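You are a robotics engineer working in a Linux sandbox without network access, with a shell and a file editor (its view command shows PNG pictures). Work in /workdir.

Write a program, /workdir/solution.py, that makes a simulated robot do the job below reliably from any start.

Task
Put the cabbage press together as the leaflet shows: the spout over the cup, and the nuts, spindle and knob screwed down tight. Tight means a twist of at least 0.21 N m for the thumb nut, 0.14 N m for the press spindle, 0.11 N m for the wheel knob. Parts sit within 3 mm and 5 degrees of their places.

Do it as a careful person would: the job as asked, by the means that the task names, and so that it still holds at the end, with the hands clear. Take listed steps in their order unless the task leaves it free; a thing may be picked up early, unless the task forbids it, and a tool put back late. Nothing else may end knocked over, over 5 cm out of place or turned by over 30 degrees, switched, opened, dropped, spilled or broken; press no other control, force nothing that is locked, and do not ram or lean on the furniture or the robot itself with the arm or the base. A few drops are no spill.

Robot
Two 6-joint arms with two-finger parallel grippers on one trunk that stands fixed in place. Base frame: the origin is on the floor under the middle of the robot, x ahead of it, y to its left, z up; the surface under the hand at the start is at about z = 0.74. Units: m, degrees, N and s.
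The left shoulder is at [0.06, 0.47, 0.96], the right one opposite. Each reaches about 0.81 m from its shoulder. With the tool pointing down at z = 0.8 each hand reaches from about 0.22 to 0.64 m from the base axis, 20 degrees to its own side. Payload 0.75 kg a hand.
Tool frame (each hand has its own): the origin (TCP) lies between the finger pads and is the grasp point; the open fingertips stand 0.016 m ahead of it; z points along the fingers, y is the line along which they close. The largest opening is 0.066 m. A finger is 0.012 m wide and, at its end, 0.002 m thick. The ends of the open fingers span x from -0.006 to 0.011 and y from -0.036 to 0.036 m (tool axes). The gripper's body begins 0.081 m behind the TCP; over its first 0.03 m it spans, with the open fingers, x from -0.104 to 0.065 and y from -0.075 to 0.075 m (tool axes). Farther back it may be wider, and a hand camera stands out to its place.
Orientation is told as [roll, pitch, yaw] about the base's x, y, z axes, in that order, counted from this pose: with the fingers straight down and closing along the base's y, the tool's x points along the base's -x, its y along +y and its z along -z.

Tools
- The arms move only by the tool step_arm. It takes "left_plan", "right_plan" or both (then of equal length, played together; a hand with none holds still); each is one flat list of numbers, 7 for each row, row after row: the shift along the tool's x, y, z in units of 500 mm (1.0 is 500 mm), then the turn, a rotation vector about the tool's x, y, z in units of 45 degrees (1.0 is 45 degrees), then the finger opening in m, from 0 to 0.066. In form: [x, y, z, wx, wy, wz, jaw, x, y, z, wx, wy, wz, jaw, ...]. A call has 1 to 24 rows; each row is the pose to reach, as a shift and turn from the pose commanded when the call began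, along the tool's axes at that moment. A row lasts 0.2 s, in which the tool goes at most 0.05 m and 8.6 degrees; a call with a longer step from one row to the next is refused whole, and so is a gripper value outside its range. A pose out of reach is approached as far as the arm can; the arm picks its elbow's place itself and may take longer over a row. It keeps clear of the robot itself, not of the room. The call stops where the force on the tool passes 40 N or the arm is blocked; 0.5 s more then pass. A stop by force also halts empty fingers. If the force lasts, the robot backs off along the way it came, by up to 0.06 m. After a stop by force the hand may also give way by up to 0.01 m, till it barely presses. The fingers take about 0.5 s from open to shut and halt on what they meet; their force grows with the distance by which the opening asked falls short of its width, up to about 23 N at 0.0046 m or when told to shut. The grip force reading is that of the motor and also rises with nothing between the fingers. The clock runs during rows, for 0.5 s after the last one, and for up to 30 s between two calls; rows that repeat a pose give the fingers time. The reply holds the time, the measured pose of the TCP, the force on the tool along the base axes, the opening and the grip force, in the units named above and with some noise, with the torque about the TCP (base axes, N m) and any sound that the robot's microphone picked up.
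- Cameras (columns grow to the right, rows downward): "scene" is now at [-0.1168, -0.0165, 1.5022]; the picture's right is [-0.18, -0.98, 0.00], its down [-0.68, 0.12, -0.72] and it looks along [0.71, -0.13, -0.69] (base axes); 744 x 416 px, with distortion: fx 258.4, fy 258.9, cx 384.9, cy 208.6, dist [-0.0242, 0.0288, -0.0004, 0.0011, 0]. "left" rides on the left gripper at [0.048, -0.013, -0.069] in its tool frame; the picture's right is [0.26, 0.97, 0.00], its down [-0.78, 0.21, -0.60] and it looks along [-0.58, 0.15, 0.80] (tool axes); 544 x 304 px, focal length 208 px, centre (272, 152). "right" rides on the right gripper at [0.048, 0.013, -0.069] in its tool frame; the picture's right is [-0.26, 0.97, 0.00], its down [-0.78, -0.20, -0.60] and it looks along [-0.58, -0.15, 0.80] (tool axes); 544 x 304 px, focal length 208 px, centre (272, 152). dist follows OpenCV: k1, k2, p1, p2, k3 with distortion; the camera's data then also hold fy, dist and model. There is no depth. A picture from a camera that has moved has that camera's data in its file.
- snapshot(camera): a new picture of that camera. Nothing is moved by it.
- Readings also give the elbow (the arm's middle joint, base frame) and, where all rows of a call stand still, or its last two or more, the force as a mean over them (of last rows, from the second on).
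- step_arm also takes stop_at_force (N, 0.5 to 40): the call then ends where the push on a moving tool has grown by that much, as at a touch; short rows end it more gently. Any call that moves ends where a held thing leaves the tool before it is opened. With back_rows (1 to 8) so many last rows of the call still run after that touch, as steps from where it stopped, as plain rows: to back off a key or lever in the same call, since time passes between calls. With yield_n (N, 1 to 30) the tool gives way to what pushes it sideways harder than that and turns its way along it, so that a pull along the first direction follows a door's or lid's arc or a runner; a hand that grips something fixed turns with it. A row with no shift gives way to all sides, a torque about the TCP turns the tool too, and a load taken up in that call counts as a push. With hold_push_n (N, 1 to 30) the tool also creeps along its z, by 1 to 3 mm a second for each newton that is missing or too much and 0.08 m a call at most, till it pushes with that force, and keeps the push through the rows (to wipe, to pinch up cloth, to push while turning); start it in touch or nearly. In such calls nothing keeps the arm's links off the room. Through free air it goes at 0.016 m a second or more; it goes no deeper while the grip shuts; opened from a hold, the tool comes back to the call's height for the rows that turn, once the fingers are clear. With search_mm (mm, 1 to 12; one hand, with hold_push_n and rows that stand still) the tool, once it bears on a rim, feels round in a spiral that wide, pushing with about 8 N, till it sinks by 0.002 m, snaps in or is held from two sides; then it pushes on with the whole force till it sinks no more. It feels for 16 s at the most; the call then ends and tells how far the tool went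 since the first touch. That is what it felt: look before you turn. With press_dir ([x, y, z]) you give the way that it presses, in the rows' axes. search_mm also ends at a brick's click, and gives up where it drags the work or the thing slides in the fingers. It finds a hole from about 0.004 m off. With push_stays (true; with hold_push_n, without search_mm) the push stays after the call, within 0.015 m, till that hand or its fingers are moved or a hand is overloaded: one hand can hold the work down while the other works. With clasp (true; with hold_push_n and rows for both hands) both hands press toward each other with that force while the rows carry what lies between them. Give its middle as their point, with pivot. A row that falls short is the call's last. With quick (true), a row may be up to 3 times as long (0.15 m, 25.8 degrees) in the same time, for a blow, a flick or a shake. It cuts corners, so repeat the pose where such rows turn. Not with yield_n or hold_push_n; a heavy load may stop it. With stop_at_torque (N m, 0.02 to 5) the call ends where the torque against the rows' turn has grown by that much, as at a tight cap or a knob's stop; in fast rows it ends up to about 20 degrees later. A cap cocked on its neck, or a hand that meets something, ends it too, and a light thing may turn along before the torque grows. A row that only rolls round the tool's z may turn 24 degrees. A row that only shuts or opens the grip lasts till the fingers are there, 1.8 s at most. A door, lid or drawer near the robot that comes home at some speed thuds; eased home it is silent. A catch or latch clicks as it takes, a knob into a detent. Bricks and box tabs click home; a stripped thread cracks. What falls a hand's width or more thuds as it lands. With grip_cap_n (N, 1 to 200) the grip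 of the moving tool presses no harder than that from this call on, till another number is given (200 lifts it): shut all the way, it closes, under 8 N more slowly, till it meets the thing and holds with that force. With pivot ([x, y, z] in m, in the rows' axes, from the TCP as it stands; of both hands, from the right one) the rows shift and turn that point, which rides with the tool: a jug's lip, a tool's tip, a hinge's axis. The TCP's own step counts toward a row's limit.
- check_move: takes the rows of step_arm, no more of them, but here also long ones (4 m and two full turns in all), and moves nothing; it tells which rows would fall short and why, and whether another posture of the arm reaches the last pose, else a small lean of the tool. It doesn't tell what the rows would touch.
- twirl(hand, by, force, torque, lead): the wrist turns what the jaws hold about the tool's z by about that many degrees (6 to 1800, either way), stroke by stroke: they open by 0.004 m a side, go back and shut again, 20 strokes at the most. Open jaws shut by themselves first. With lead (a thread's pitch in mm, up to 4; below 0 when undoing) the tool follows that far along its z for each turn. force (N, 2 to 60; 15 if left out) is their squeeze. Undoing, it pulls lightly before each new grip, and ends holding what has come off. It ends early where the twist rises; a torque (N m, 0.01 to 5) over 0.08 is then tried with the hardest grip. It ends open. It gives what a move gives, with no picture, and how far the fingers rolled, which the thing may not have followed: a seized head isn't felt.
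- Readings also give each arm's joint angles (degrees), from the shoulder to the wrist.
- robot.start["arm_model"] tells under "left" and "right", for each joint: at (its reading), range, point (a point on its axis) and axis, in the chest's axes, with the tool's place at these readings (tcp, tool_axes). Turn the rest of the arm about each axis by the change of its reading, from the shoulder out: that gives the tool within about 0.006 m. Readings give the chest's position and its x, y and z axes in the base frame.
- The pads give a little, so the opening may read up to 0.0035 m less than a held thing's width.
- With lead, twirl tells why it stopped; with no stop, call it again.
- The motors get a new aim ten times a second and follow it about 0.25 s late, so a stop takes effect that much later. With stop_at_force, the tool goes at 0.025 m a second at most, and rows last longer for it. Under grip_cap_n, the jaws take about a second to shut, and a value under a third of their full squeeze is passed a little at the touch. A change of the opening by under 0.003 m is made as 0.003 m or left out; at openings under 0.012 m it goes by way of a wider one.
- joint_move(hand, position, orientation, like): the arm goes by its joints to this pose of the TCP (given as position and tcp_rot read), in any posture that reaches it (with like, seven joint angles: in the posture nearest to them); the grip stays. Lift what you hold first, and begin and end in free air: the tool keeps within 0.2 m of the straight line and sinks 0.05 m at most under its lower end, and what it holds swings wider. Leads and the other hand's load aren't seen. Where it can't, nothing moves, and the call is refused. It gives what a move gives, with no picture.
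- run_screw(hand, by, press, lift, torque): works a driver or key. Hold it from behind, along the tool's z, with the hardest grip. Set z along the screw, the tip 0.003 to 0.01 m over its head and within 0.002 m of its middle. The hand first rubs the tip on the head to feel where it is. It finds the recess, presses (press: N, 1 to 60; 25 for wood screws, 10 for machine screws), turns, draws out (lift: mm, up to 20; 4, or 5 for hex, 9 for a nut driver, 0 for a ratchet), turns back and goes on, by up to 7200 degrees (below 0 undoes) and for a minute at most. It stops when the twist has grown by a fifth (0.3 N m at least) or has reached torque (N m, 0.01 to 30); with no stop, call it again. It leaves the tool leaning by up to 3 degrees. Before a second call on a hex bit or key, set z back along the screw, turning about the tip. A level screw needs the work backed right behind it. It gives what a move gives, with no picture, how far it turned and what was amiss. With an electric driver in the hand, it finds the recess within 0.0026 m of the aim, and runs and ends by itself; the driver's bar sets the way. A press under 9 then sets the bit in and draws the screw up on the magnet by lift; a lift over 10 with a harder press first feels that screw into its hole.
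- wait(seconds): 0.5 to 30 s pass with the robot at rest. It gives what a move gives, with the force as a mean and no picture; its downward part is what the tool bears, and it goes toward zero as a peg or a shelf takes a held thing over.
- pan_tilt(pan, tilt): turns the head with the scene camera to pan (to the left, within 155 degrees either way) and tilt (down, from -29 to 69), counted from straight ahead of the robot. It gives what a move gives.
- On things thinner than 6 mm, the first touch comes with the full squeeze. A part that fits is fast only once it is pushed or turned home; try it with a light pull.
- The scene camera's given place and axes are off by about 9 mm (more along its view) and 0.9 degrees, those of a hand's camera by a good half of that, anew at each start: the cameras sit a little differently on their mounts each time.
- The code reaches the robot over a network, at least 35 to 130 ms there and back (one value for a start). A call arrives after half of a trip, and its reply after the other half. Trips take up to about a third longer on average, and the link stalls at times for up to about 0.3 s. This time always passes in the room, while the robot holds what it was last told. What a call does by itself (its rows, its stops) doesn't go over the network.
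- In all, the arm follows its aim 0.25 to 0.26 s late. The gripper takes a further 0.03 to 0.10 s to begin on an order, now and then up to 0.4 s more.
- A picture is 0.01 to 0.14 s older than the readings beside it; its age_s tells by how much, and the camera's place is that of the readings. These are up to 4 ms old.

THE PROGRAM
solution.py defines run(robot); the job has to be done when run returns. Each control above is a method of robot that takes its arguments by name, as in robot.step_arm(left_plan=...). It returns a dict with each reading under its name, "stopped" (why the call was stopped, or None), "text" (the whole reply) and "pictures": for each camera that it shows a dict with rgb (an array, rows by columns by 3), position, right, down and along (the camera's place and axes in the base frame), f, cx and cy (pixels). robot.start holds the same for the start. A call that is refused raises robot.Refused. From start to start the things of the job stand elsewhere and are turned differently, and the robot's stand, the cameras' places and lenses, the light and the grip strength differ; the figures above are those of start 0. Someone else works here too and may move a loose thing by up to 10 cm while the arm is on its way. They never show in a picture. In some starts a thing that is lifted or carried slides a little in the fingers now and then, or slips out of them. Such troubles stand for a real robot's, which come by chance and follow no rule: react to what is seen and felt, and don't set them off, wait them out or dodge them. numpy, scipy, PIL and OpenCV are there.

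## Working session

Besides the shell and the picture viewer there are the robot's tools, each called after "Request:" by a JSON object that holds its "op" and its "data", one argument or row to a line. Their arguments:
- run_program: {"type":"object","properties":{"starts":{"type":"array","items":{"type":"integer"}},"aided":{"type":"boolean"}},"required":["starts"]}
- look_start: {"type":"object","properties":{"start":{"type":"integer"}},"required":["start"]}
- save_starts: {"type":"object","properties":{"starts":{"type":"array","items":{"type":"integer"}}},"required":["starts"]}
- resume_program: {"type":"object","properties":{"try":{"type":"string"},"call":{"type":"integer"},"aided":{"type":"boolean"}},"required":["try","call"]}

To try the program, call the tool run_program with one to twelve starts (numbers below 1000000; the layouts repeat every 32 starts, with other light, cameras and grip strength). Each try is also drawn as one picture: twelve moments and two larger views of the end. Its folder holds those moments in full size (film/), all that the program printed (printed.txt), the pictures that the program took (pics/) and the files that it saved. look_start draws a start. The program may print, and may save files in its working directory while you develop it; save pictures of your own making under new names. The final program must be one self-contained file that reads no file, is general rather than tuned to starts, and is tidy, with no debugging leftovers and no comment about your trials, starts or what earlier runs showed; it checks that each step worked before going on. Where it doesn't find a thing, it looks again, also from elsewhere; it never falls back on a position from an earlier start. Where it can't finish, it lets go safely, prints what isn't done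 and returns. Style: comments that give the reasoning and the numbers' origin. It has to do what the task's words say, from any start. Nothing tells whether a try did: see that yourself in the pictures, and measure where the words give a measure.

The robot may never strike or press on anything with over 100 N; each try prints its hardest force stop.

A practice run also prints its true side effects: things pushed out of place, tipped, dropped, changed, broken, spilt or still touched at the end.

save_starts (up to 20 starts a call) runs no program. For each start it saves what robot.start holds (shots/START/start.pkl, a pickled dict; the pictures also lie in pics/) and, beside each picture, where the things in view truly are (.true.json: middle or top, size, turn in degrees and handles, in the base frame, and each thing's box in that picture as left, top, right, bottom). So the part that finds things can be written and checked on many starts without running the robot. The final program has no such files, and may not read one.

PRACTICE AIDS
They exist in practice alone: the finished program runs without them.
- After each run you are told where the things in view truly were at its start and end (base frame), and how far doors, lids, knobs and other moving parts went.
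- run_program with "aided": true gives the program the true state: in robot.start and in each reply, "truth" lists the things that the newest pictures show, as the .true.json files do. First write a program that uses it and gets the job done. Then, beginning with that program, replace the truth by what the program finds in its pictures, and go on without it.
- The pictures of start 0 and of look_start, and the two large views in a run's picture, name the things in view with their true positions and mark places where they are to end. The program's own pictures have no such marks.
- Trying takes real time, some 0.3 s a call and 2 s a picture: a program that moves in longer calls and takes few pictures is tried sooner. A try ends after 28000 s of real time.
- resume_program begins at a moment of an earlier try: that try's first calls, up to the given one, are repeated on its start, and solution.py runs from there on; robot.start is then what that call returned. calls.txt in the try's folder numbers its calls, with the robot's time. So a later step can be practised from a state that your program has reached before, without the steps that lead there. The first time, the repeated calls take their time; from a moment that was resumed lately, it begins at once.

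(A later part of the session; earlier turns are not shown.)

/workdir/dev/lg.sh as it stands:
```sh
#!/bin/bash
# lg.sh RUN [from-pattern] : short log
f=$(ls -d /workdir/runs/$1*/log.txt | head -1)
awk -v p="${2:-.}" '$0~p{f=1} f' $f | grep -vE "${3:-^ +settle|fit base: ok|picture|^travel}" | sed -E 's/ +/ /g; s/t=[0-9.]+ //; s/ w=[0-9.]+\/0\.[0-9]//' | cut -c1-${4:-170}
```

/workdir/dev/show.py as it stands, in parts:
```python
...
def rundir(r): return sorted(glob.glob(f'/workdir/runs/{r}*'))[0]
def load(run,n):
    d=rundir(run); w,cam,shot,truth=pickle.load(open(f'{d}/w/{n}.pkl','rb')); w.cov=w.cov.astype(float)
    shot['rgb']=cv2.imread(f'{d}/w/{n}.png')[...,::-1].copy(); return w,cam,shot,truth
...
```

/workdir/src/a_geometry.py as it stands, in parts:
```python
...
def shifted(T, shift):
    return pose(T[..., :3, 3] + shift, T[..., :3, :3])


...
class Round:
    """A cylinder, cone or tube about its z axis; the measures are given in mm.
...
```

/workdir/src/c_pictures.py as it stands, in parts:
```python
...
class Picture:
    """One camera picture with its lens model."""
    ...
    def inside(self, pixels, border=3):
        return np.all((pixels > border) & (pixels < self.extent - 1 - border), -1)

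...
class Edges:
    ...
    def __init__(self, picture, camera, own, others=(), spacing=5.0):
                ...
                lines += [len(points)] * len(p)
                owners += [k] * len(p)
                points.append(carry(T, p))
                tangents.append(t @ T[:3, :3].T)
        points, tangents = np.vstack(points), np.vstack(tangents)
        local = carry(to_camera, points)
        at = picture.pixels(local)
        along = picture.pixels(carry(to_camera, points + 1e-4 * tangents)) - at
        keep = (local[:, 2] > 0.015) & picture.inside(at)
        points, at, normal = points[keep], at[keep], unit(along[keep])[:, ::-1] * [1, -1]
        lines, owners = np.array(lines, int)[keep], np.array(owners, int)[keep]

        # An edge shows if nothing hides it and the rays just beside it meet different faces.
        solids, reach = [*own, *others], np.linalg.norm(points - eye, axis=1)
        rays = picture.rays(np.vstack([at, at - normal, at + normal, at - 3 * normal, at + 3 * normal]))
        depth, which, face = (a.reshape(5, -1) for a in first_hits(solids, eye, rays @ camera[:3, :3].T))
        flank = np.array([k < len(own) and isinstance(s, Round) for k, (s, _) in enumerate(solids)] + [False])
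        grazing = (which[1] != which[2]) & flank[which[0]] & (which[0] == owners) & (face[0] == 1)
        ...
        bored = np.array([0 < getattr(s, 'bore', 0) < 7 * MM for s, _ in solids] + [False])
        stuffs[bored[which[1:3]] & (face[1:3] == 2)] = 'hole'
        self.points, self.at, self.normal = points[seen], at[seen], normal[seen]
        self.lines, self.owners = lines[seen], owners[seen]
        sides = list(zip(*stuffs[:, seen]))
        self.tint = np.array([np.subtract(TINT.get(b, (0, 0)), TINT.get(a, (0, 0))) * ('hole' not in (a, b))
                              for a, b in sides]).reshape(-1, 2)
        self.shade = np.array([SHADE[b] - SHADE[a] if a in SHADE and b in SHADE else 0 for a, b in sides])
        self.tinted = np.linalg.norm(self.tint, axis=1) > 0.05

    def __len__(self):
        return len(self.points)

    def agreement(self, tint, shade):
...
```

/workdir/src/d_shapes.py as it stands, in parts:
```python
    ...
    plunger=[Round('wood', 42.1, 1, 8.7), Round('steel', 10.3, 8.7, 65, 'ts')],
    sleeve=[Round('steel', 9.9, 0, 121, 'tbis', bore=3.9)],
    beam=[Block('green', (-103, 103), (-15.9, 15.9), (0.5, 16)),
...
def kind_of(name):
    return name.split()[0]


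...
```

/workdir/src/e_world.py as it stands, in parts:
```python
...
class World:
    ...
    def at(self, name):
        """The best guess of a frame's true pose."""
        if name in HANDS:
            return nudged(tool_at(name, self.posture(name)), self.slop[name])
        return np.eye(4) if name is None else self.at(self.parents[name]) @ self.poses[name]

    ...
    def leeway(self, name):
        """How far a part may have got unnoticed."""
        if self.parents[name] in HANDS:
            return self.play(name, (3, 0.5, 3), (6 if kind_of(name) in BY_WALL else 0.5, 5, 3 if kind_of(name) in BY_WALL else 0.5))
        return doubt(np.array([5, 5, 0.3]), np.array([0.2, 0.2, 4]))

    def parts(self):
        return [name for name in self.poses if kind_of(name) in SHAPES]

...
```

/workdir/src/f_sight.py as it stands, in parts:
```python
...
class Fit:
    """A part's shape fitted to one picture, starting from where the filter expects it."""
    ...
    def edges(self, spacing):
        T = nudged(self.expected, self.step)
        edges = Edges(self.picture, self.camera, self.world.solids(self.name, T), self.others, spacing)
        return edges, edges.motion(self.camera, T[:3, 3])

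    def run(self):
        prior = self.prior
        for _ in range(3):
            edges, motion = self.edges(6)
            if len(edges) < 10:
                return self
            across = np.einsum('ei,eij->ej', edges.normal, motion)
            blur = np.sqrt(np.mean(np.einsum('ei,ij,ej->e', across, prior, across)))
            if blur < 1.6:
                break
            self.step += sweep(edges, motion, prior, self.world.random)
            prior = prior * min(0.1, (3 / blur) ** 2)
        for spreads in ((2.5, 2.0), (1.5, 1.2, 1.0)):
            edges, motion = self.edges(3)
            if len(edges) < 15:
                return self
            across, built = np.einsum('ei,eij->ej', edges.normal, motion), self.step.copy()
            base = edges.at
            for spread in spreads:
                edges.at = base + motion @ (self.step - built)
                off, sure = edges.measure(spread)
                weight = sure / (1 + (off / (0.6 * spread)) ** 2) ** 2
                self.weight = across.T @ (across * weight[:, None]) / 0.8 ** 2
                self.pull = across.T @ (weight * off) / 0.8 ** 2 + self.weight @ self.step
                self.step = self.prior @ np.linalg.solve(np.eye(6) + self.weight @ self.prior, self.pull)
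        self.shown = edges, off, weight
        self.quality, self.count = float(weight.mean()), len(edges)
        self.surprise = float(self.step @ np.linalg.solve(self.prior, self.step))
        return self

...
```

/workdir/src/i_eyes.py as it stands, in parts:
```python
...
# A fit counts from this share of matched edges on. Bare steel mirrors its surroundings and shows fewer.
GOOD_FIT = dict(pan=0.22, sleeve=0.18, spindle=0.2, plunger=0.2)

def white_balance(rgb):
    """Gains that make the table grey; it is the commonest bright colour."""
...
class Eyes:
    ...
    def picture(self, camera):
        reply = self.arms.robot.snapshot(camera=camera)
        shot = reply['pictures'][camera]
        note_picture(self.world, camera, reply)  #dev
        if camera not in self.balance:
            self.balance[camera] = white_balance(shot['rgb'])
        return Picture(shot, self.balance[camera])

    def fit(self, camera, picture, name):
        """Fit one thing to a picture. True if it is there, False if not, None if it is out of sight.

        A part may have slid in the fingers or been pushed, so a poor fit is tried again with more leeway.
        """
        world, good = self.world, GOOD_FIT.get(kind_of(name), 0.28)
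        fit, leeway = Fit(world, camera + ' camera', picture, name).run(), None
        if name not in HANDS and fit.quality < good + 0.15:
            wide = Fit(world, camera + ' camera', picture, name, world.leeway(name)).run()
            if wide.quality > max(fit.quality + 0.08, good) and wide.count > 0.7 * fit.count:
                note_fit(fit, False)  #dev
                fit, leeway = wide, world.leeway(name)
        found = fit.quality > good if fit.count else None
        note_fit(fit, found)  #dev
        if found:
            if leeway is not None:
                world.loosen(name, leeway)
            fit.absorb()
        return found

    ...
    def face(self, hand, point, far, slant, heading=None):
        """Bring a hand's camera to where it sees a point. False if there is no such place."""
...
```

Request:
{"op": "resume_program", "data": {
  "try": "019_start7",
  "call": 177,
  "aided": true
}}

```text
start 7: the program crashed; ended at 243 s after 4 calls; force stops 0; side effects: none; picture: runs/022_start7/film.png
truly, at the start (base frame, m): juice cup middle [0.356, 0.288, 0.753], turned 63.0 degrees; juice pan middle [0.335, 0.474, 0.755], turned -17.0 degrees; slatted press basket middle [0.497, 0.325, 0.771], turned 174.0 degrees; press plunger middle [0.276, -0.071, 0.772], turned -90.0 degrees; column sleeve middle [0.506, -0.073, 0.812], turned -83.0 degrees; column sleeve middle [0.513, -0.128, 0.812], turned -83.0 degrees; cross beam middle [0.367, -0.142, 0.748], turned -93.0 degrees; hand wheel middle [0.269, -0.186, 0.747], turned -107.0 degrees; thumb nut middle [0.559, 0.132, 0.747], turned 41.0 degrees; thumb nut middle [0.244, 0.024, 0.747], turned -93.0 degrees; press spindle middle [0.593, -0.195, 0.753], turned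 23.0 degrees; wheel knob middle [0.266, 0.339, 0.751], turned 47.0 degrees; press base middle [0.419, 0.11, 0.823], turned -90.0 degrees; peg board middle [0.514, -0.133, 0.758], turned -83.0 degrees; press leaflet middle [0.706, 0.134, 0.873], turned -91.0 degrees; red dip pot middle [0.52, 0.57, 0.762], turned -90.0 degrees
truly, at the end (base frame, m): juice cup middle [0.368, 0.11, 0.767], turned 45.0 degrees; juice pan middle [0.435, 0.11, 0.795], turned -90.0 degrees; slatted press basket middle [0.445, 0.11, 0.821], turned 91.0 degrees; press plunger middle [0.446, 0.108, 0.827], turned -60.0 degrees; column sleeve middle [0.506, -0.073, 0.812], turned -83.0 degrees; column sleeve middle [0.513, -0.128, 0.812], turned -83.0 degrees; cross beam middle [0.367, -0.142, 0.748], turned -93.0 degrees; hand wheel middle [0.269, -0.186, 0.747], turned -107.0 degrees; thumb nut middle [0.244, 0.024, 0.747], turned -93.0 degrees; press spindle middle [0.593, -0.195, 0.753], turned 23.0 degrees; wheel knob middle [0.266, 0.339, 0.751], turned 47.0 degrees; peg board middle [0.514, -0.133, 0.758], turned -83.0 degrees; press base middle [0.419, 0.11, 0.823], turned -90.0 degrees; press leaflet middle [0.706, 0.134, 0.873], turned -91.0 degrees
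Traceback (most recent call last):
  File "solution.py", line 5, in run
    name='sleeve 1'; bring(j,name); both_look(j,name); checkpoint(j,'over rod'); truth_of('sleeve','base')
                     ~~~~~^^^^^^^^
  File "/workdir/dev/exp.py", line 35, in bring
    j.hands.take(name,h,m.grip,.04)
    ~~~~~~~~~~~~^^^^^^^^^^^^^^^^^^^
  File "/workdir/src/j_skills.py", line 20, in take
    raise Trouble(f'the {name} is not where it was')
h_arms.Trouble: the sleeve 1 is not where it was
```

```bash
cd /workdir; dev/lg.sh 022 . 'fit base: ok|picture|^travel|settle' 400| head -150
```

```text
resumed 019_start7 177 time 227.6
MOVE sleeve 1 left 2.343209101906295
 #178 R n=17 p=[ 284.7 -401.8 1056.6] F=[-5.7, -1.0, -3.9] 
 #179 L n=24 p=[484.9 27. 935.1] F=[-8.8, 11.8, -2.0] 
 #180 L n=23 p=[500.6 -60.5 898.9] F=[2.2, -1.4, 2.6] 
 fit sleeve 1: NO q=0.15 n=108 sur=2 step=[ 1.4 -0.1 0.3 0.1 -0.3 0. ]
```

```bash
cd /workdir; export OMP_NUM_THREADS=1 OPENBLAS_NUM_THREADS=1; python - <<'E'
def sub(f,a,b):
    s=open(f).read(); assert a in s,(f,a); open(f,'w').write(s.replace(a,b,1))
f='src/c_pictures.py'
sub(f,'''        keep = (local[:, 2] > 0.015) & picture.inside(at)
''','''        # Lines seen nearly end-on are thinned out, so that the points lie evenly in the picture.
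        gone = np.cumsum(np.minimum(np.linalg.norm(np.diff(at, axis=0, prepend=at[:1]), axis=1), spacing)) // (0.8 * spacing)
        keep = (local[:, 2] > 0.015) & picture.inside(at) & (np.diff(gone, prepend=-1) > 0)
''')
sub(f,'''        self.tinted = np.linalg.norm(self.tint, axis=1) > 0.05
''','''        self.tinted = np.linalg.norm(self.tint, axis=1) > 0.05
        # Bare steel mirrors what is round it, so its upright faces often show no edge.
        mirror = (stuffs == 'steel') & (face[1:3] > 0)
        self.clear = np.where(mirror.any(0), 0.5, 1.0)[seen]
''')
sub('src/f_sight.py',"self.quality, self.count = float(weight.mean()), len(edges)","self.quality, self.count = float((sure * np.exp(-off ** 2 / 2)).sum() / edges.clear.sum()), len(edges)")
sub('src/d_shapes.py',"sleeve=[Round('steel', 9.9, 0, 121, 'tbis', bore=3.9)]","sleeve=[Round('steel', 9.9, 0, 121, 'tbis', bore=4.6)]")
sub('src/i_eyes.py',"dict(pan=0.22, sleeve=0.18, spindle=0.2, plunger=0.2)","dict()")
sub('src/i_eyes.py',"kind_of(name), 0.28)","kind_of(name), 0.36)")
E
cat > dev/bench.py <<'E'
"""positives (as logged) and negatives (displaced 4 cm, wide search) for the fit quality"""
from show import *
import collections
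R=collections.defaultdict(lambda:([],[])); rng=np.random.default_rng(0); S['quiet']=True
for run in sys.argv[1:]:
    fs=sorted(int(os.path.basename(f)[:-4]) for f in glob.glob(rundir(run)+'/w/*.pkl'))
    for n in fs[::2]:
        w,cam,shot,_=load(run,n)
        if cam=='scene': continue
        pic=Picture(shot,white_balance(shot['rgb']))
        for name in w.parts():
            if name=='leaflet': continue
            f=Fit(w,cam+' camera',pic,name).run()
            if f.count<25: continue
            R[kind_of(name)][0].append(f.quality)
            if rng.random()<.3 and w.parents[name] is None:
                T=w.poses[name]; a=rng.uniform(0,7); w.poses[name]=shifted(T,.05*np.array([np.cos(a),np.sin(a),0]))
                f=Fit(w,cam+' camera',pic,name,w.leeway(name)).run(); w.poses[name]=T
                if f.count>=25: R[kind_of(name)][1].append(f.quality)
for k,(p,n) in R.items(): print(f'{k:8}',len(p),np.percentile(p,[0,5,25,50,100]).round(2),len(n),np.percentile(n or [0],[50,90,100]).round(2))
E
cd dev; time python bench.py 014 017 019 022
```

```text
basket   22 [0.45 0.56 0.6  0.68 0.83] 4 [0.33 0.43 0.47]
plunger  13 [0.49 0.55 0.69 0.72 0.85] 3 [0.14 0.17 0.18]
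sleeve   24 [0.55 0.73 1.1  1.29 1.52] 5 [0.52 0.75 0.82]
beam     15 [0.72 0.72 0.8  0.81 0.85] 2 [0.13 0.14 0.15]
wheel    5 [0.73 0.76 0.86 0.87 0.9 ] 0 [0. 0. 0.]
nut      13 [0.79 0.81 0.84 0.86 0.96] 4 [0.02 0.07 0.09]
base     30 [0.37 0.4  0.63 0.8  1.02] 14 [0.32 0.53 0.56]
board    15 [0.8  0.8  0.82 0.83 0.87] 3 [0.14 0.6  0.72]
cup      13 [0.31 0.48 0.66 0.71 0.83] 0 [0. 0. 0.]
knob     2 [0.83 0.84 0.85 0.87 0.92] 0 [0. 0. 0.]
pan      25 [0.29 0.4  0.68 0.75 1.15] 7 [0.19 0.63 0.73]
real	0m19.833s
user	0m19.045s
sys	0m0.689s
```

```bash
cd /workdir; ls; wc -l src/*.py dev/*.py; cat solution.py
```

```text
bak
crop.py
dev
geo.pkl
kin0.py
lst.py
mounts.pkl
pics
runs
shots
solution.py
src
start0
v
views.pkl
   214 src/a_geometry.py
    79 src/b_chain.py
   183 src/c_pictures.py
    88 src/d_shapes.py
   144 src/e_world.py
    55 src/f_sight.py
   123 src/g2_plans.py
    59 src/g_room.py
   160 src/h_arms.py
    72 src/i_eyes.py
    39 src/j_skills.py
    61 dev/ba.py
    20 dev/bench.py
    16 dev/calw.py
    12 dev/err.py
    38 dev/err2.py
    56 dev/exp.py
    41 dev/fing.py
    49 dev/geo.py
    20 dev/guard.py
    16 dev/lag.py
    20 dev/lay.py
    11 dev/mont.py
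    52 dev/proto.py
    43 dev/rec.py
    22 dev/show.py
    14 dev/showfit.py
    17 dev/stick.py
     9 dev/stick2.py
    10 dev/t1.py
    43 dev/t2.py
    15 dev/t3.py
    15 dev/t4.py
    65 dev/xl.py
  1881 total
import sys; sys.path.insert(0,'/workdir/dev')
from exp import *
def run(robot):
    j=resume(robot,'019_start7',177)
    name='sleeve 1'; bring(j,name); both_look(j,name); checkpoint(j,'over rod'); truth_of('sleeve','base')
    search(j,name); both_look(j,name); truth_of('sleeve','base')
```

```bash
cd /workdir; cat src/a_geometry.py src/b_chain.py src/c_pictures.py
```

```text
from collections import namedtuple

import cv2
import numpy as np
from scipy.ndimage import map_coordinates
from scipy.spatial import cKDTree
from scipy.spatial.transform import Rotation

# ----------------------------------------------------------------------------
# Geometry. Lengths are in m, a pose is a 4 x 4 matrix in the robot's base frame.
# ----------------------------------------------------------------------------

MM = 0.001
DEG = np.pi / 180
EX, EY, EZ = np.eye(3)
TABLE = 0.74                             # height of the work surface, from the task


def unit(v):
    return v / (np.linalg.norm(v, axis=-1, keepdims=True) + 1e-12)


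def size(v):
    return float(np.linalg.norm(v))


def wrap(angle):
    return (angle + np.pi) % (2 * np.pi) - np.pi


def turn(vector):
    """The rotation matrix of a rotation vector."""
    return cv2.Rodrigues(np.asarray(vector, float))[0]


def turn_of(matrix):
    return Rotation.from_matrix(matrix[:3, :3]).as_rotvec()


def pose(place=(0, 0, 0), axes=np.eye(3)):
    T = np.zeros(np.broadcast_shapes(np.shape(place)[:-1], np.shape(axes)[:-2]) + (4, 4))
    T[..., :3, :3], T[..., :3, 3], T[..., 3, 3] = axes, place, 1
    return T


def inverse(T):
    return pose(-T[:3, :3].T @ T[:3, 3], T[:3, :3].T)


def carry(T, points):
    return np.asarray(points) @ T[:3, :3].T + T[:3, 3]


def nudged(T, step):
    """T shifted by step[:3] and turned by step[3:] about its own origin, in outer axes."""
    return pose(T[:3, 3] + step[:3], turn(step[3:]) @ T[:3, :3])


def shifted(T, shift):
    return pose(T[..., :3, 3] + shift, T[..., :3, :3])


def step_between(A, B):
    """The step for which nudged(A, step) is B."""
    return np.r_[B[:3, 3] - A[:3, 3], turn_of(B[:3, :3] @ A[:3, :3].T)]


def passed_on(A, B):
    """The matrix that turns a nudge of pose A into that of pose B, which is fixed to it."""
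    M = np.eye(6)
    M[:3, 3:] = np.cross(np.eye(3), B[:3, 3] - A[:3, 3]).T
    return M


def both(R):
    """The matrix that turns both halves of a nudge into other axes."""
    return np.kron(np.eye(2), R)


def doubt(shift, tilt):
    """The covariance of a nudge, from its deviations in mm and degrees."""
    return np.diag(np.r_[np.ones(3) * shift * MM, np.ones(3) * tilt * DEG] ** 2)


def standing(x, y, yaw=0.0, z=TABLE):
    return pose((x, y, z), turn(yaw * EZ))


def yaw_of(T):
    return np.arctan2(T[1, 0], T[0, 0])


def lean_of(T):
    return np.arccos(np.clip(T[2, 2], -1, 1))


def slab(start, way, low, high):
    """The stretch of each ray that lies between two parallel planes."""
    way = np.where(np.abs(way) < 1e-9, 1e-9, way)
    a, b = (low - start) / way, (high - start) / way
    return np.minimum(a, b), np.maximum(a, b)


class Round:
    """A cylinder, cone or tube about its z axis; the measures are given in mm.

    edges names the outlines that show well in pictures: t top rim, b bottom rim,
    i and j top and bottom rim of the bore, s the two flanks.
    """

    def __init__(self, stuff, radius, z0, z1, edges='tbs', bore=0, top=None, at=(0, 0), axes=np.eye(3)):
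        self.stuff, self.edges = stuff, edges
        self.r0, self.r1, self.bore = radius * MM, (top or radius) * MM, bore * MM
        self.z0, self.z1 = z0 * MM, z1 * MM
        self.frame = pose(np.r_[at, 0, 0][:3] * MM, axes)

    def outline(self, eye, spacing):
        """Points on the edges and flanks as seen from eye, each with its tangent."""
        rims = dict(t=(self.r1, self.z1), b=(self.r0, self.z0), i=(self.bore, self.z1), j=(self.bore, self.z0))
        for kind in self.edges:
            if kind in rims:
                r, z = rims[kind]
                a = np.linspace(0, 2 * np.pi, int(np.clip(2 * np.pi * r / spacing, 12, 90)), endpoint=False)
                yield np.c_[r * np.cos(a), r * np.sin(a), z + 0 * a], np.c_[-np.sin(a), np.cos(a), 0 * a]
                continue
            slope = (self.r1 - self.r0) / (self.z1 - self.z0)
            ratio = (self.r0 + slope * (eye[2] - self.z0)) / (size(eye[:2]) + 1e-9)
            if abs(ratio) < 1:
                n = int(np.clip((self.z1 - self.z0) / spacing, 3, 40))
                z = self.z0 + (np.arange(n) + 0.5) / n * (self.z1 - self.z0)
                for a in np.arctan2(eye[1], eye[0]) + np.array([1, -1]) * np.arccos(ratio):
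                    out = np.array([np.cos(a), np.sin(a), 0])
                    yield (np.outer(self.r0 + slope * (z - self.z0), out) + np.outer(z, EZ),
                           np.tile(unit(slope * out + EZ), (n, 1)))

    def cast(self, eye, rays):
        """How far each ray goes till it meets the solid, and the number of the face met."""
        def within(r, slope):
            r_eye, r_way = r + slope * (eye[2] - self.z0), slope * rays[:, 2]
            a = np.maximum(rays[:, 0] ** 2 + rays[:, 1] ** 2 - r_way ** 2, 1e-9)
            b = rays[:, :2] @ eye[:2] - r_eye * r_way
            d = b * b - a * (eye[:2] @ eye[:2] - r_eye ** 2)
            root = np.sqrt(np.abs(d))
            return np.where(d > 0, (-b - root) / a, np.inf), np.where(d > 0, (-b + root) / a, -np.inf)

        near, far = slab(eye[2], rays[:, 2], self.z0, self.z1)
        enter, leave = within(self.r0, (self.r1 - self.r0) / (self.z1 - self.z0))
        face, near, far = (enter > near).astype(int), np.maximum(near, enter), np.minimum(far, leave)
        if self.bore:
            enter, leave = within(self.bore, 0)
            hollow = (near > enter) & (near < leave)
            face, near = np.where(hollow, 2, face), np.where(hollow, leave, near)
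        return np.where((near < far) & (near > 0), near, np.inf), face

    def distance(self, points):
        r = np.hypot(points[..., 0], points[..., 1])
        across = np.maximum(r - max(self.r0, self.r1), self.bore - r if self.bore else -1)
        along = np.maximum(self.z0 - points[..., 2], points[..., 2] - self.z1)
        return np.hypot(np.maximum(across, 0), np.maximum(along, 0)) + np.minimum(np.maximum(across, along), 0)


class Block:
    """A box, given in mm; edges as for Round, with s for the upright ones."""

    def __init__(self, stuff, xs, ys, zs, edges='tbs', axes=np.eye(3)):
        self.stuff, self.edges, self.frame = stuff, edges, pose(axes=axes)
        self.low, self.high = np.array([xs, ys, zs]).T * MM

    def outline(self, eye, spacing):
        (x0, y0, z0), (x1, y1, z1) = self.low, self.high
        ring = [(x0, y0), (x1, y0), (x1, y1), (x0, y1)]
        for a, b in zip(ring, ring[1:] + ring[:1]):
            lines = dict(t=((*a, z1), (*b, z1)), b=((*a, z0), (*b, z0)), s=((*a, z0), (*a, z1)))
            for p, q in (np.array(lines[kind]) for kind in self.edges):
                n = int(np.clip(size(q - p) / spacing, 2, 40))
                yield p + np.outer((np.arange(n) + 1) / (n + 1), q - p), np.tile(unit(q - p), (n, 1))

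    def cast(self, eye, rays):
        near, far = slab(eye, rays, self.low, self.high)
        face, near, far = near.argmax(1), near.max(1), far.min(1)
        return np.where((near < far) & (near > 0), near, np.inf), face

    def distance(self, points):
        out = np.maximum(self.low - points, points - self.high)
        return np.linalg.norm(np.maximum(out, 0), axis=-1) + np.minimum(out.max(-1), 0)


class Wedge:
    """The solid between two level rectangles, each given as (x0, x1, y0, y1, z) in mm."""

    def __init__(self, stuff, foot, tip, edges=True):
        self.stuff, self.frame = stuff, np.eye(4)
        foot, tip = (np.array([(x0, y0, z), (x1, y0, z), (x1, y1, z), (x0, y1, z)]) * MM
                     for x0, x1, y0, y1, z in (foot, tip))
        self.lines = [*zip(foot, tip), *zip(tip, np.roll(tip, 1, 0))] if edges else []
        self.normals = np.vstack([unit(np.cross(np.roll(foot, -1, 0) - foot, tip - foot)), -EZ, EZ])
        self.levels = (self.normals * np.vstack([foot, foot[0], tip[0]])).sum(1)
        self.corners = foot, tip

    def outline(self, eye, spacing):
        for p, q in self.lines:
            n = int(np.clip(size(q - p) / spacing, 1, 25))
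            yield p + np.outer((np.arange(n) + 1) / (n + 1), q - p), np.tile(unit(q - p), (n, 1))

    def cast(self, eye, rays):
        closing = rays @ self.normals.T
        way = (self.levels - self.normals @ eye) / np.where(np.abs(closing) < 1e-9, 1e-9, closing)
        enter, far = np.where(closing < 0, way, -np.inf), np.where(closing >= 0, way, np.inf).min(1)
        near = enter.max(1)
        return np.where((near < far) & (near > 0), near, np.inf), enter.argmax(1)

    def distance(self, points):
        return (points @ self.normals.T - self.levels).max(-1)
from rec import note, note_call, note_picture, note_fit, note_aim, checkpoint, truth_of  #dev
from a_geometry import *

# ----------------------------------------------------------------------------
# The arms' kinematics, as robot.start["arm_model"] gives them. Joints, in radians:
# waist, shoulder, elbow, forearm roll, wrist pitch, wrist roll. All functions take
# one posture or an array of them.
# ----------------------------------------------------------------------------

HANDS = ('left', 'right')
OTHER = dict(left='right', right='left')
SHOULDER = dict(left=np.array([0.06, 0.47, 0.96]), right=np.array([0.06, -0.47, 0.96]))
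UPPER_ARM, FOREARM, HAND = np.array([0.0595, 0, 0.3]), 0.3, 0.1997
REACH = size(UPPER_ARM) + FOREARM                                  # shoulder to wrist, stretched
# Inside the joints' ranges by more than their offsets; the wrist stays bent one way, so it never flips.
JOINT_LOW = np.array([-120, -60, 0, -85, 17, -166]) * DEG
JOINT_HIGH = np.array([120, 67, 150, 85, 120, 166]) * DEG
FINGERS_DOWN = np.diag([-1.0, 1.0, -1.0])


def about(axis, angles):
    """Rotation matrices about the x, y or z axis (0, 1, 2)."""
    c, s = np.cos(angles), np.sin(angles)
    i, j = (axis + 1) % 3, (axis + 2) % 3
    R = np.zeros(np.shape(angles) + (3, 3))
    R[..., axis, axis], R[..., i, i], R[..., j, j], R[..., j, i], R[..., i, j] = 1, c, c, s, -s
    return R


def aimed(heading, tilt, roll=0.0):
    """Tool axes with the fingers tilted from straight down toward a heading."""
    return about(2, heading) @ about(1, -np.asarray(tilt)) @ FINGERS_DOWN @ about(2, roll)


def heading_to(hand, point):
    return np.arctan2(*(point - SHOULDER[hand])[1::-1])


def links(hand, q):
    """The poses of upper arm, forearm, rolled forearm, wrist and tool."""
    waist = about(2, q[..., 0])
    upper, fore = waist @ about(1, q[..., 1]), waist @ about(1, q[..., 1] + q[..., 2])
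    rolled = fore @ about(2, q[..., 3])
    bent = rolled @ about(1, q[..., 4])
    elbow = SHOULDER[hand] + upper @ UPPER_ARM
    wrist = elbow + FOREARM * fore[..., 2]
    return (pose(SHOULDER[hand], upper), pose(elbow, fore), pose(wrist, rolled), pose(wrist, bent),
            pose(wrist + HAND * bent[..., 2], bent @ about(2, q[..., 5])))


def tool_at(hand, q):
    return links(hand, q)[-1]


def joints_for(hand, T):
    """The joints for a tool pose, and the reach that is left over (below 0: out of reach or range)."""
    wrist = T[..., :3, 3] - HAND * T[..., :3, 2] - SHOULDER[hand]
    far, upper, crook = np.linalg.norm(wrist, axis=-1), size(UPPER_ARM), np.arctan2(*UPPER_ARM[::2])
    bend = np.arccos(np.clip((far ** 2 - upper ** 2 - FOREARM ** 2) / (2 * upper * FOREARM), -1, 1))
    waist = np.arctan2(wrist[..., 1], wrist[..., 0])
    rise = (np.arctan2(np.hypot(wrist[..., 0], wrist[..., 1]), wrist[..., 2])
            - np.arctan2(FOREARM * np.sin(bend), upper + FOREARM * np.cos(bend)))
    M = np.swapaxes(about(2, waist) @ about(1, rise + bend), -1, -2) @ T[..., :3, :3]
    q = np.stack([waist, rise - crook, bend + crook, np.arctan2(M[..., 1, 2], M[..., 0, 2]),
                  np.arccos(np.clip(M[..., 2, 2], -1, 1)), np.arctan2(M[..., 2, 1], -M[..., 2, 0])], -1)
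    inside = np.minimum(q - JOINT_LOW, JOINT_HIGH - q).min(-1)
    return q, np.where(inside > 0, REACH - far, np.minimum(inside, REACH - far))


def jacobian(hand, q):
    """The tool's nudge for a small turn of each joint."""
    upper, fore, rolled, bent, tool = links(hand, q)
    axes = np.array([EZ, upper[:3, 1], fore[:3, 1], fore[:3, 2], rolled[:3, 1], bent[:3, 2]])
    levers = tool[:3, 3] - np.array([T[:3, 3] for T in (upper, upper, fore, fore, bent, bent)])
    return np.vstack([np.cross(axes, levers).T, axes.T])


def read_pose(reading, hand):
    axes = Rotation.from_euler('xyz', reading[hand + '_tcp_rot'], degrees=True).as_matrix() @ FINGERS_DOWN
    return pose(reading[hand + '_position'], axes)
from a_geometry import *

# ----------------------------------------------------------------------------
# Pictures: finding the edges that a part's model foretells.
# ----------------------------------------------------------------------------

# Tint of each stuff as (red - green, yellow - blue) over brightness, with the table as grey.
TINT = dict(green=(-0.12, 0.05), red=(0.30, 0.15), brass=(0.09, 0.30), wood=(0.08, 0.14))
# Which of two grey stuffs is the brighter, where that does not depend on reflections.
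SHADE = dict(black=-1, finger=-1, hole=-1, table=0, green=0, red=0, brass=0, wood=0)


def tint_of(rgb):
    r, g, b = np.moveaxis(rgb, -1, 0)
    return np.stack([r - g, (r + g) / 2 - b], -1) / (r + g + b + 0.1)[..., None]


class Picture:
    """One camera picture with its lens model."""

    def __init__(self, shot, balance=(1, 1, 1)):
        self.rgb = (shot['rgb'] * np.asarray(balance) / 255).astype(np.float32)
        self.focal = np.array([shot['f'], shot.get('fy', shot['f'])])
        self.centre = np.array([shot['cx'], shot['cy']]) - 0.5      # pixel centres are whole numbers
        self.dist = np.array(shot.get('dist', np.zeros(5)), float)
        self.extent = np.array(self.rgb.shape[1::-1])
        u, _, v = np.linalg.svd(np.array([shot['right'], shot['down'], shot['along']]).T)
        self.told = pose(shot['position'], u @ v)
        self.maps = {}

    def pixels(self, points):
        """Where points, given in the camera's axes, show."""
        xy = np.clip(points[..., :2] / np.maximum(points[..., 2:], 1e-3), -3, 3)
        if self.dist.any():
            k1, k2, p1, p2, k3 = self.dist
            x, y = xy[..., :1], xy[..., 1:]
            rr = x * x + y * y
            xy = xy * (1 + rr * (k1 + rr * (k2 + rr * k3))) + np.concatenate(
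                [2 * p1 * x * y + p2 * (rr + 2 * x * x), p1 * (rr + 2 * y * y) + 2 * p2 * x * y], -1)
        return xy * self.focal + self.centre

    def rays(self, pixels):
        """Unit rays through pixels, in the camera's axes."""
        xy = (pixels - self.centre) / self.focal
        for _ in range(6 if self.dist.any() else 0):
            xy = xy + 0.8 * (pixels - self.pixels(np.c_[xy, np.ones(len(xy))])) / self.focal
        return unit(np.c_[xy, np.ones(len(xy))])

    def inside(self, pixels, border=3):
        return np.all((pixels > border) & (pixels < self.extent - 1 - border), -1)

    def sample(self, pixels, image=None):
        image = self.rgb if image is None else image
        return np.stack([map_coordinates(image[..., k], [pixels[..., 1], pixels[..., 0]], order=1, mode='nearest')
                         for k in range(image.shape[2])], -1)

    def slopes(self, blur):
        """Gradients along x and y of the two tints and of log brightness, at one scale."""
        if blur not in self.maps:
            soft = cv2.GaussianBlur(self.rgb, (0, 0), 0.7)
            layers = cv2.GaussianBlur(np.dstack([tint_of(soft), np.log(soft.mean(2) + 0.06)]), (0, 0), blur)
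            gain = 2.5 * np.hypot(blur, 1.0)                       # a step of 1 then peaks at about 1
            self.maps[blur] = np.concatenate([np.gradient(layers, axis=a) for a in (1, 0)], -1) * gain
        return self.maps[blur]


def first_hits(solids, eye, rays):
    """For each ray the distance to the nearest of the (solid, pose) pairs, its index and face."""
    depth, which, face = np.full(len(rays), np.inf), np.full(len(rays), -1), np.zeros(len(rays), int)
    for k, (solid, T) in enumerate(solids):
        d, f = solid.cast(carry(inverse(T), eye), rays @ T[:3, :3])
        nearer = d < depth
        depth[nearer], which[nearer], face[nearer] = d[nearer], k, f[nearer]
    return depth, which, face


class Edges:
    """The visible edge points of some solids, and what should lie on their two sides."""

    def __init__(self, picture, camera, own, others=(), spacing=5.0):
        self.picture, eye, to_camera = picture, camera[:3, 3], inverse(camera)
        points, tangents, lines, owners = [np.zeros((0, 3))], [np.zeros((0, 3))], [], []
        for k, (solid, T) in enumerate(own):
            step = spacing * max(size(T[:3, 3] - eye), 0.06) / picture.focal[0]
            for p, t in solid.outline(carry(inverse(T), eye), step):
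                lines += [len(points)] * len(p)
                owners += [k] * len(p)
                points.append(carry(T, p))
                tangents.append(t @ T[:3, :3].T)
        points, tangents = np.vstack(points), np.vstack(tangents)
        local = carry(to_camera, points)
        at = picture.pixels(local)
        along = picture.pixels(carry(to_camera, points + 1e-4 * tangents)) - at
        # Lines seen nearly end-on are thinned out, so that the points lie evenly in the picture.
        gone = np.cumsum(np.minimum(np.linalg.norm(np.diff(at, axis=0, prepend=at[:1]), axis=1), spacing)) // (0.8 * spacing)
        keep = (local[:, 2] > 0.015) & picture.inside(at) & (np.diff(gone, prepend=-1) > 0)
        points, at, normal = points[keep], at[keep], unit(along[keep])[:, ::-1] * [1, -1]
        lines, owners = np.array(lines, int)[keep], np.array(owners, int)[keep]

        # An edge shows if nothing hides it and the rays just beside it meet different faces.
        solids, reach = [*own, *others], np.linalg.norm(points - eye, axis=1)
        rays = picture.rays(np.vstack([at, at - normal, at + normal, at - 3 * normal, at + 3 * normal]))
        depth, which, face = (a.reshape(5, -1) for a in first_hits(solids, eye, rays @ camera[:3, :3].T))
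        flank = np.array([k < len(own) and isinstance(s, Round) for k, (s, _) in enumerate(solids)] + [False])
        grazing = (which[1] != which[2]) & flank[which[0]] & (which[0] == owners) & (face[0] == 1)
        seen = depth[0] > reach - np.where(grazing, 4 * MM, 1.5 * MM)
        seen &= (which[1] != which[2]) | (face[1] != face[2])
        seen &= (which[1] == owners) | (which[2] == owners)
        seen &= np.all((which < len(own)) | (depth > reach - 3 * MM), 0)
        stuffs = np.array([s.stuff for s, _ in solids] + ['table'], object)[which[1:3]]
        bored = np.array([0 < getattr(s, 'bore', 0) < 7 * MM for s, _ in solids] + [False])
        stuffs[bored[which[1:3]] & (face[1:3] == 2)] = 'hole'
        self.points, self.at, self.normal = points[seen], at[seen], normal[seen]
        self.lines, self.owners = lines[seen], owners[seen]
        sides = list(zip(*stuffs[:, seen]))
        self.tint = np.array([np.subtract(TINT.get(b, (0, 0)), TINT.get(a, (0, 0))) * ('hole' not in (a, b))
                              for a, b in sides]).reshape(-1, 2)
        self.shade = np.array([SHADE[b] - SHADE[a] if a in SHADE and b in SHADE else 0 for a, b in sides])
        self.tinted = np.linalg.norm(self.tint, axis=1) > 0.05
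        # Bare steel mirrors what is round it, so its upright faces often show no edge.
        mirror = (stuffs == 'steel') & (face[1:3] > 0)
        self.clear = np.where(mirror.any(0), 0.5, 1.0)[seen]

    def __len__(self):
        return len(self.points)

    def agreement(self, tint, shade):
        """From 0 to 1: how well steps in tint and log brightness suit each edge. Last axis: the edges."""
        by_tint = np.tanh(np.maximum((tint * unit(self.tint)).sum(-1), 0) / 0.06)
        by_shade = np.tanh(np.where(self.shade == 0, np.abs(shade), np.maximum(shade * self.shade, 0)) / 0.25)
        return np.where(self.tinted, by_tint, np.maximum(by_shade, 0.7 * np.tanh(
            np.linalg.norm(tint, axis=-1) / 0.1) * (self.shade == 0)))

    def support(self, pixels, blur):
        """Mean agreement of the edges for many trial places at once (trials x edges x 2)."""
        u = np.clip(np.rint(pixels).astype(int), 0, self.picture.extent - 1)
        g = self.picture.slopes(blur)[u[..., 1], u[..., 0]]
        across = g[..., :3] * self.normal[:, :1] + g[..., 3:] * self.normal[:, 1:]
        along = g[..., :3] * self.normal[:, 1:] - g[..., 3:] * self.normal[:, :1]
        across = np.sign(across) * np.maximum(np.abs(across) - np.abs(along), 0)
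        weight = np.where(self.tinted, 1.0, 0.6)
        return self.agreement(across[..., :2], across[..., 2]) @ weight / weight.sum()

    def measure(self, spread):
        """For each edge point, where the picture's edge lies along the normal (px) and how surely."""
        n = int(np.ceil(2.5 * spread + 2.5)) * 2
        offsets = np.arange(-n, n + 1) / 2
        line = self.at + offsets[:, None, None] * self.normal
        aside = self.normal[:, ::-1] * [1, -1]
        colour = sum(self.picture.sample(line + k * aside) for k in (-1, 0, 1)) / 3
        steep = np.linalg.norm(colour[4:-2] - colour[2:-4], axis=-1)
        before, after = colour[:-6], colour[6:]
        sure = self.agreement(tint_of(after) - tint_of(before),
                              np.log((after.mean(-1) + 0.06) / (before.mean(-1) + 0.06)))
        sure = (sure * np.tanh(steep / 0.04))[1:-1] * (steep[1:-1] >= steep[:-2]) * (steep[1:-1] > steep[2:])
        bend = np.minimum(steep[:-2] - 2 * steep[1:-1] + steep[2:], -1e-6)
        place = offsets[4:-4, None] + np.clip((steep[:-2] - steep[2:]) / bend / 4, -0.5, 0.5)
        best = (sure * np.exp(-0.5 * (place / spread) ** 2)).argmax(0), np.arange(len(self))
        return place[best], sure[best]

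    def motion(self, camera, origin):
        """How the pixels move (edges x 2 x 6) as the solids are nudged about origin."""
        to_camera = inverse(camera)
        flow = np.stack([self.picture.pixels(carry(to_camera, self.points + 1e-5 * e)) - self.at
                         for e in np.eye(3)], -1) / 1e-5
        return np.concatenate([flow, np.cross((self.points - origin)[:, None], flow)], -1)


def sweep(edges, motion, covariance, random):
    """The likeliest nudge of the solids, by ever narrower clouds of trials drawn from covariance."""
    values, vectors = np.linalg.eigh(covariance)
    root = vectors * np.sqrt(np.maximum(values, 0))
    flow = motion @ root
    mean, cloud = np.zeros(6), np.eye(6) * 1.3
    for count in (2500, 800, 600, 400, 400):
        width = np.sqrt(((flow @ cloud) ** 2).sum((1, 2)).mean())
        blur = 4 if width > 14 else 2 if width > 4 else 1
        trials = mean + np.r_[np.zeros((1, 6)), random.normal(size=(count, 6))] @ cloud.T
        score = edges.support(edges.at + np.einsum('eij,tj->tei', flow, trials), blur)
        elite = trials[np.argsort(0.004 * (trials ** 2).sum(1) - score)[:max(count // 80, 10)]]
        mean = elite[0]
        cloud = np.linalg.cholesky(0.5 * np.cov(elite.T) + 0.08 * cloud @ cloud.T)
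    return root @ mean
```

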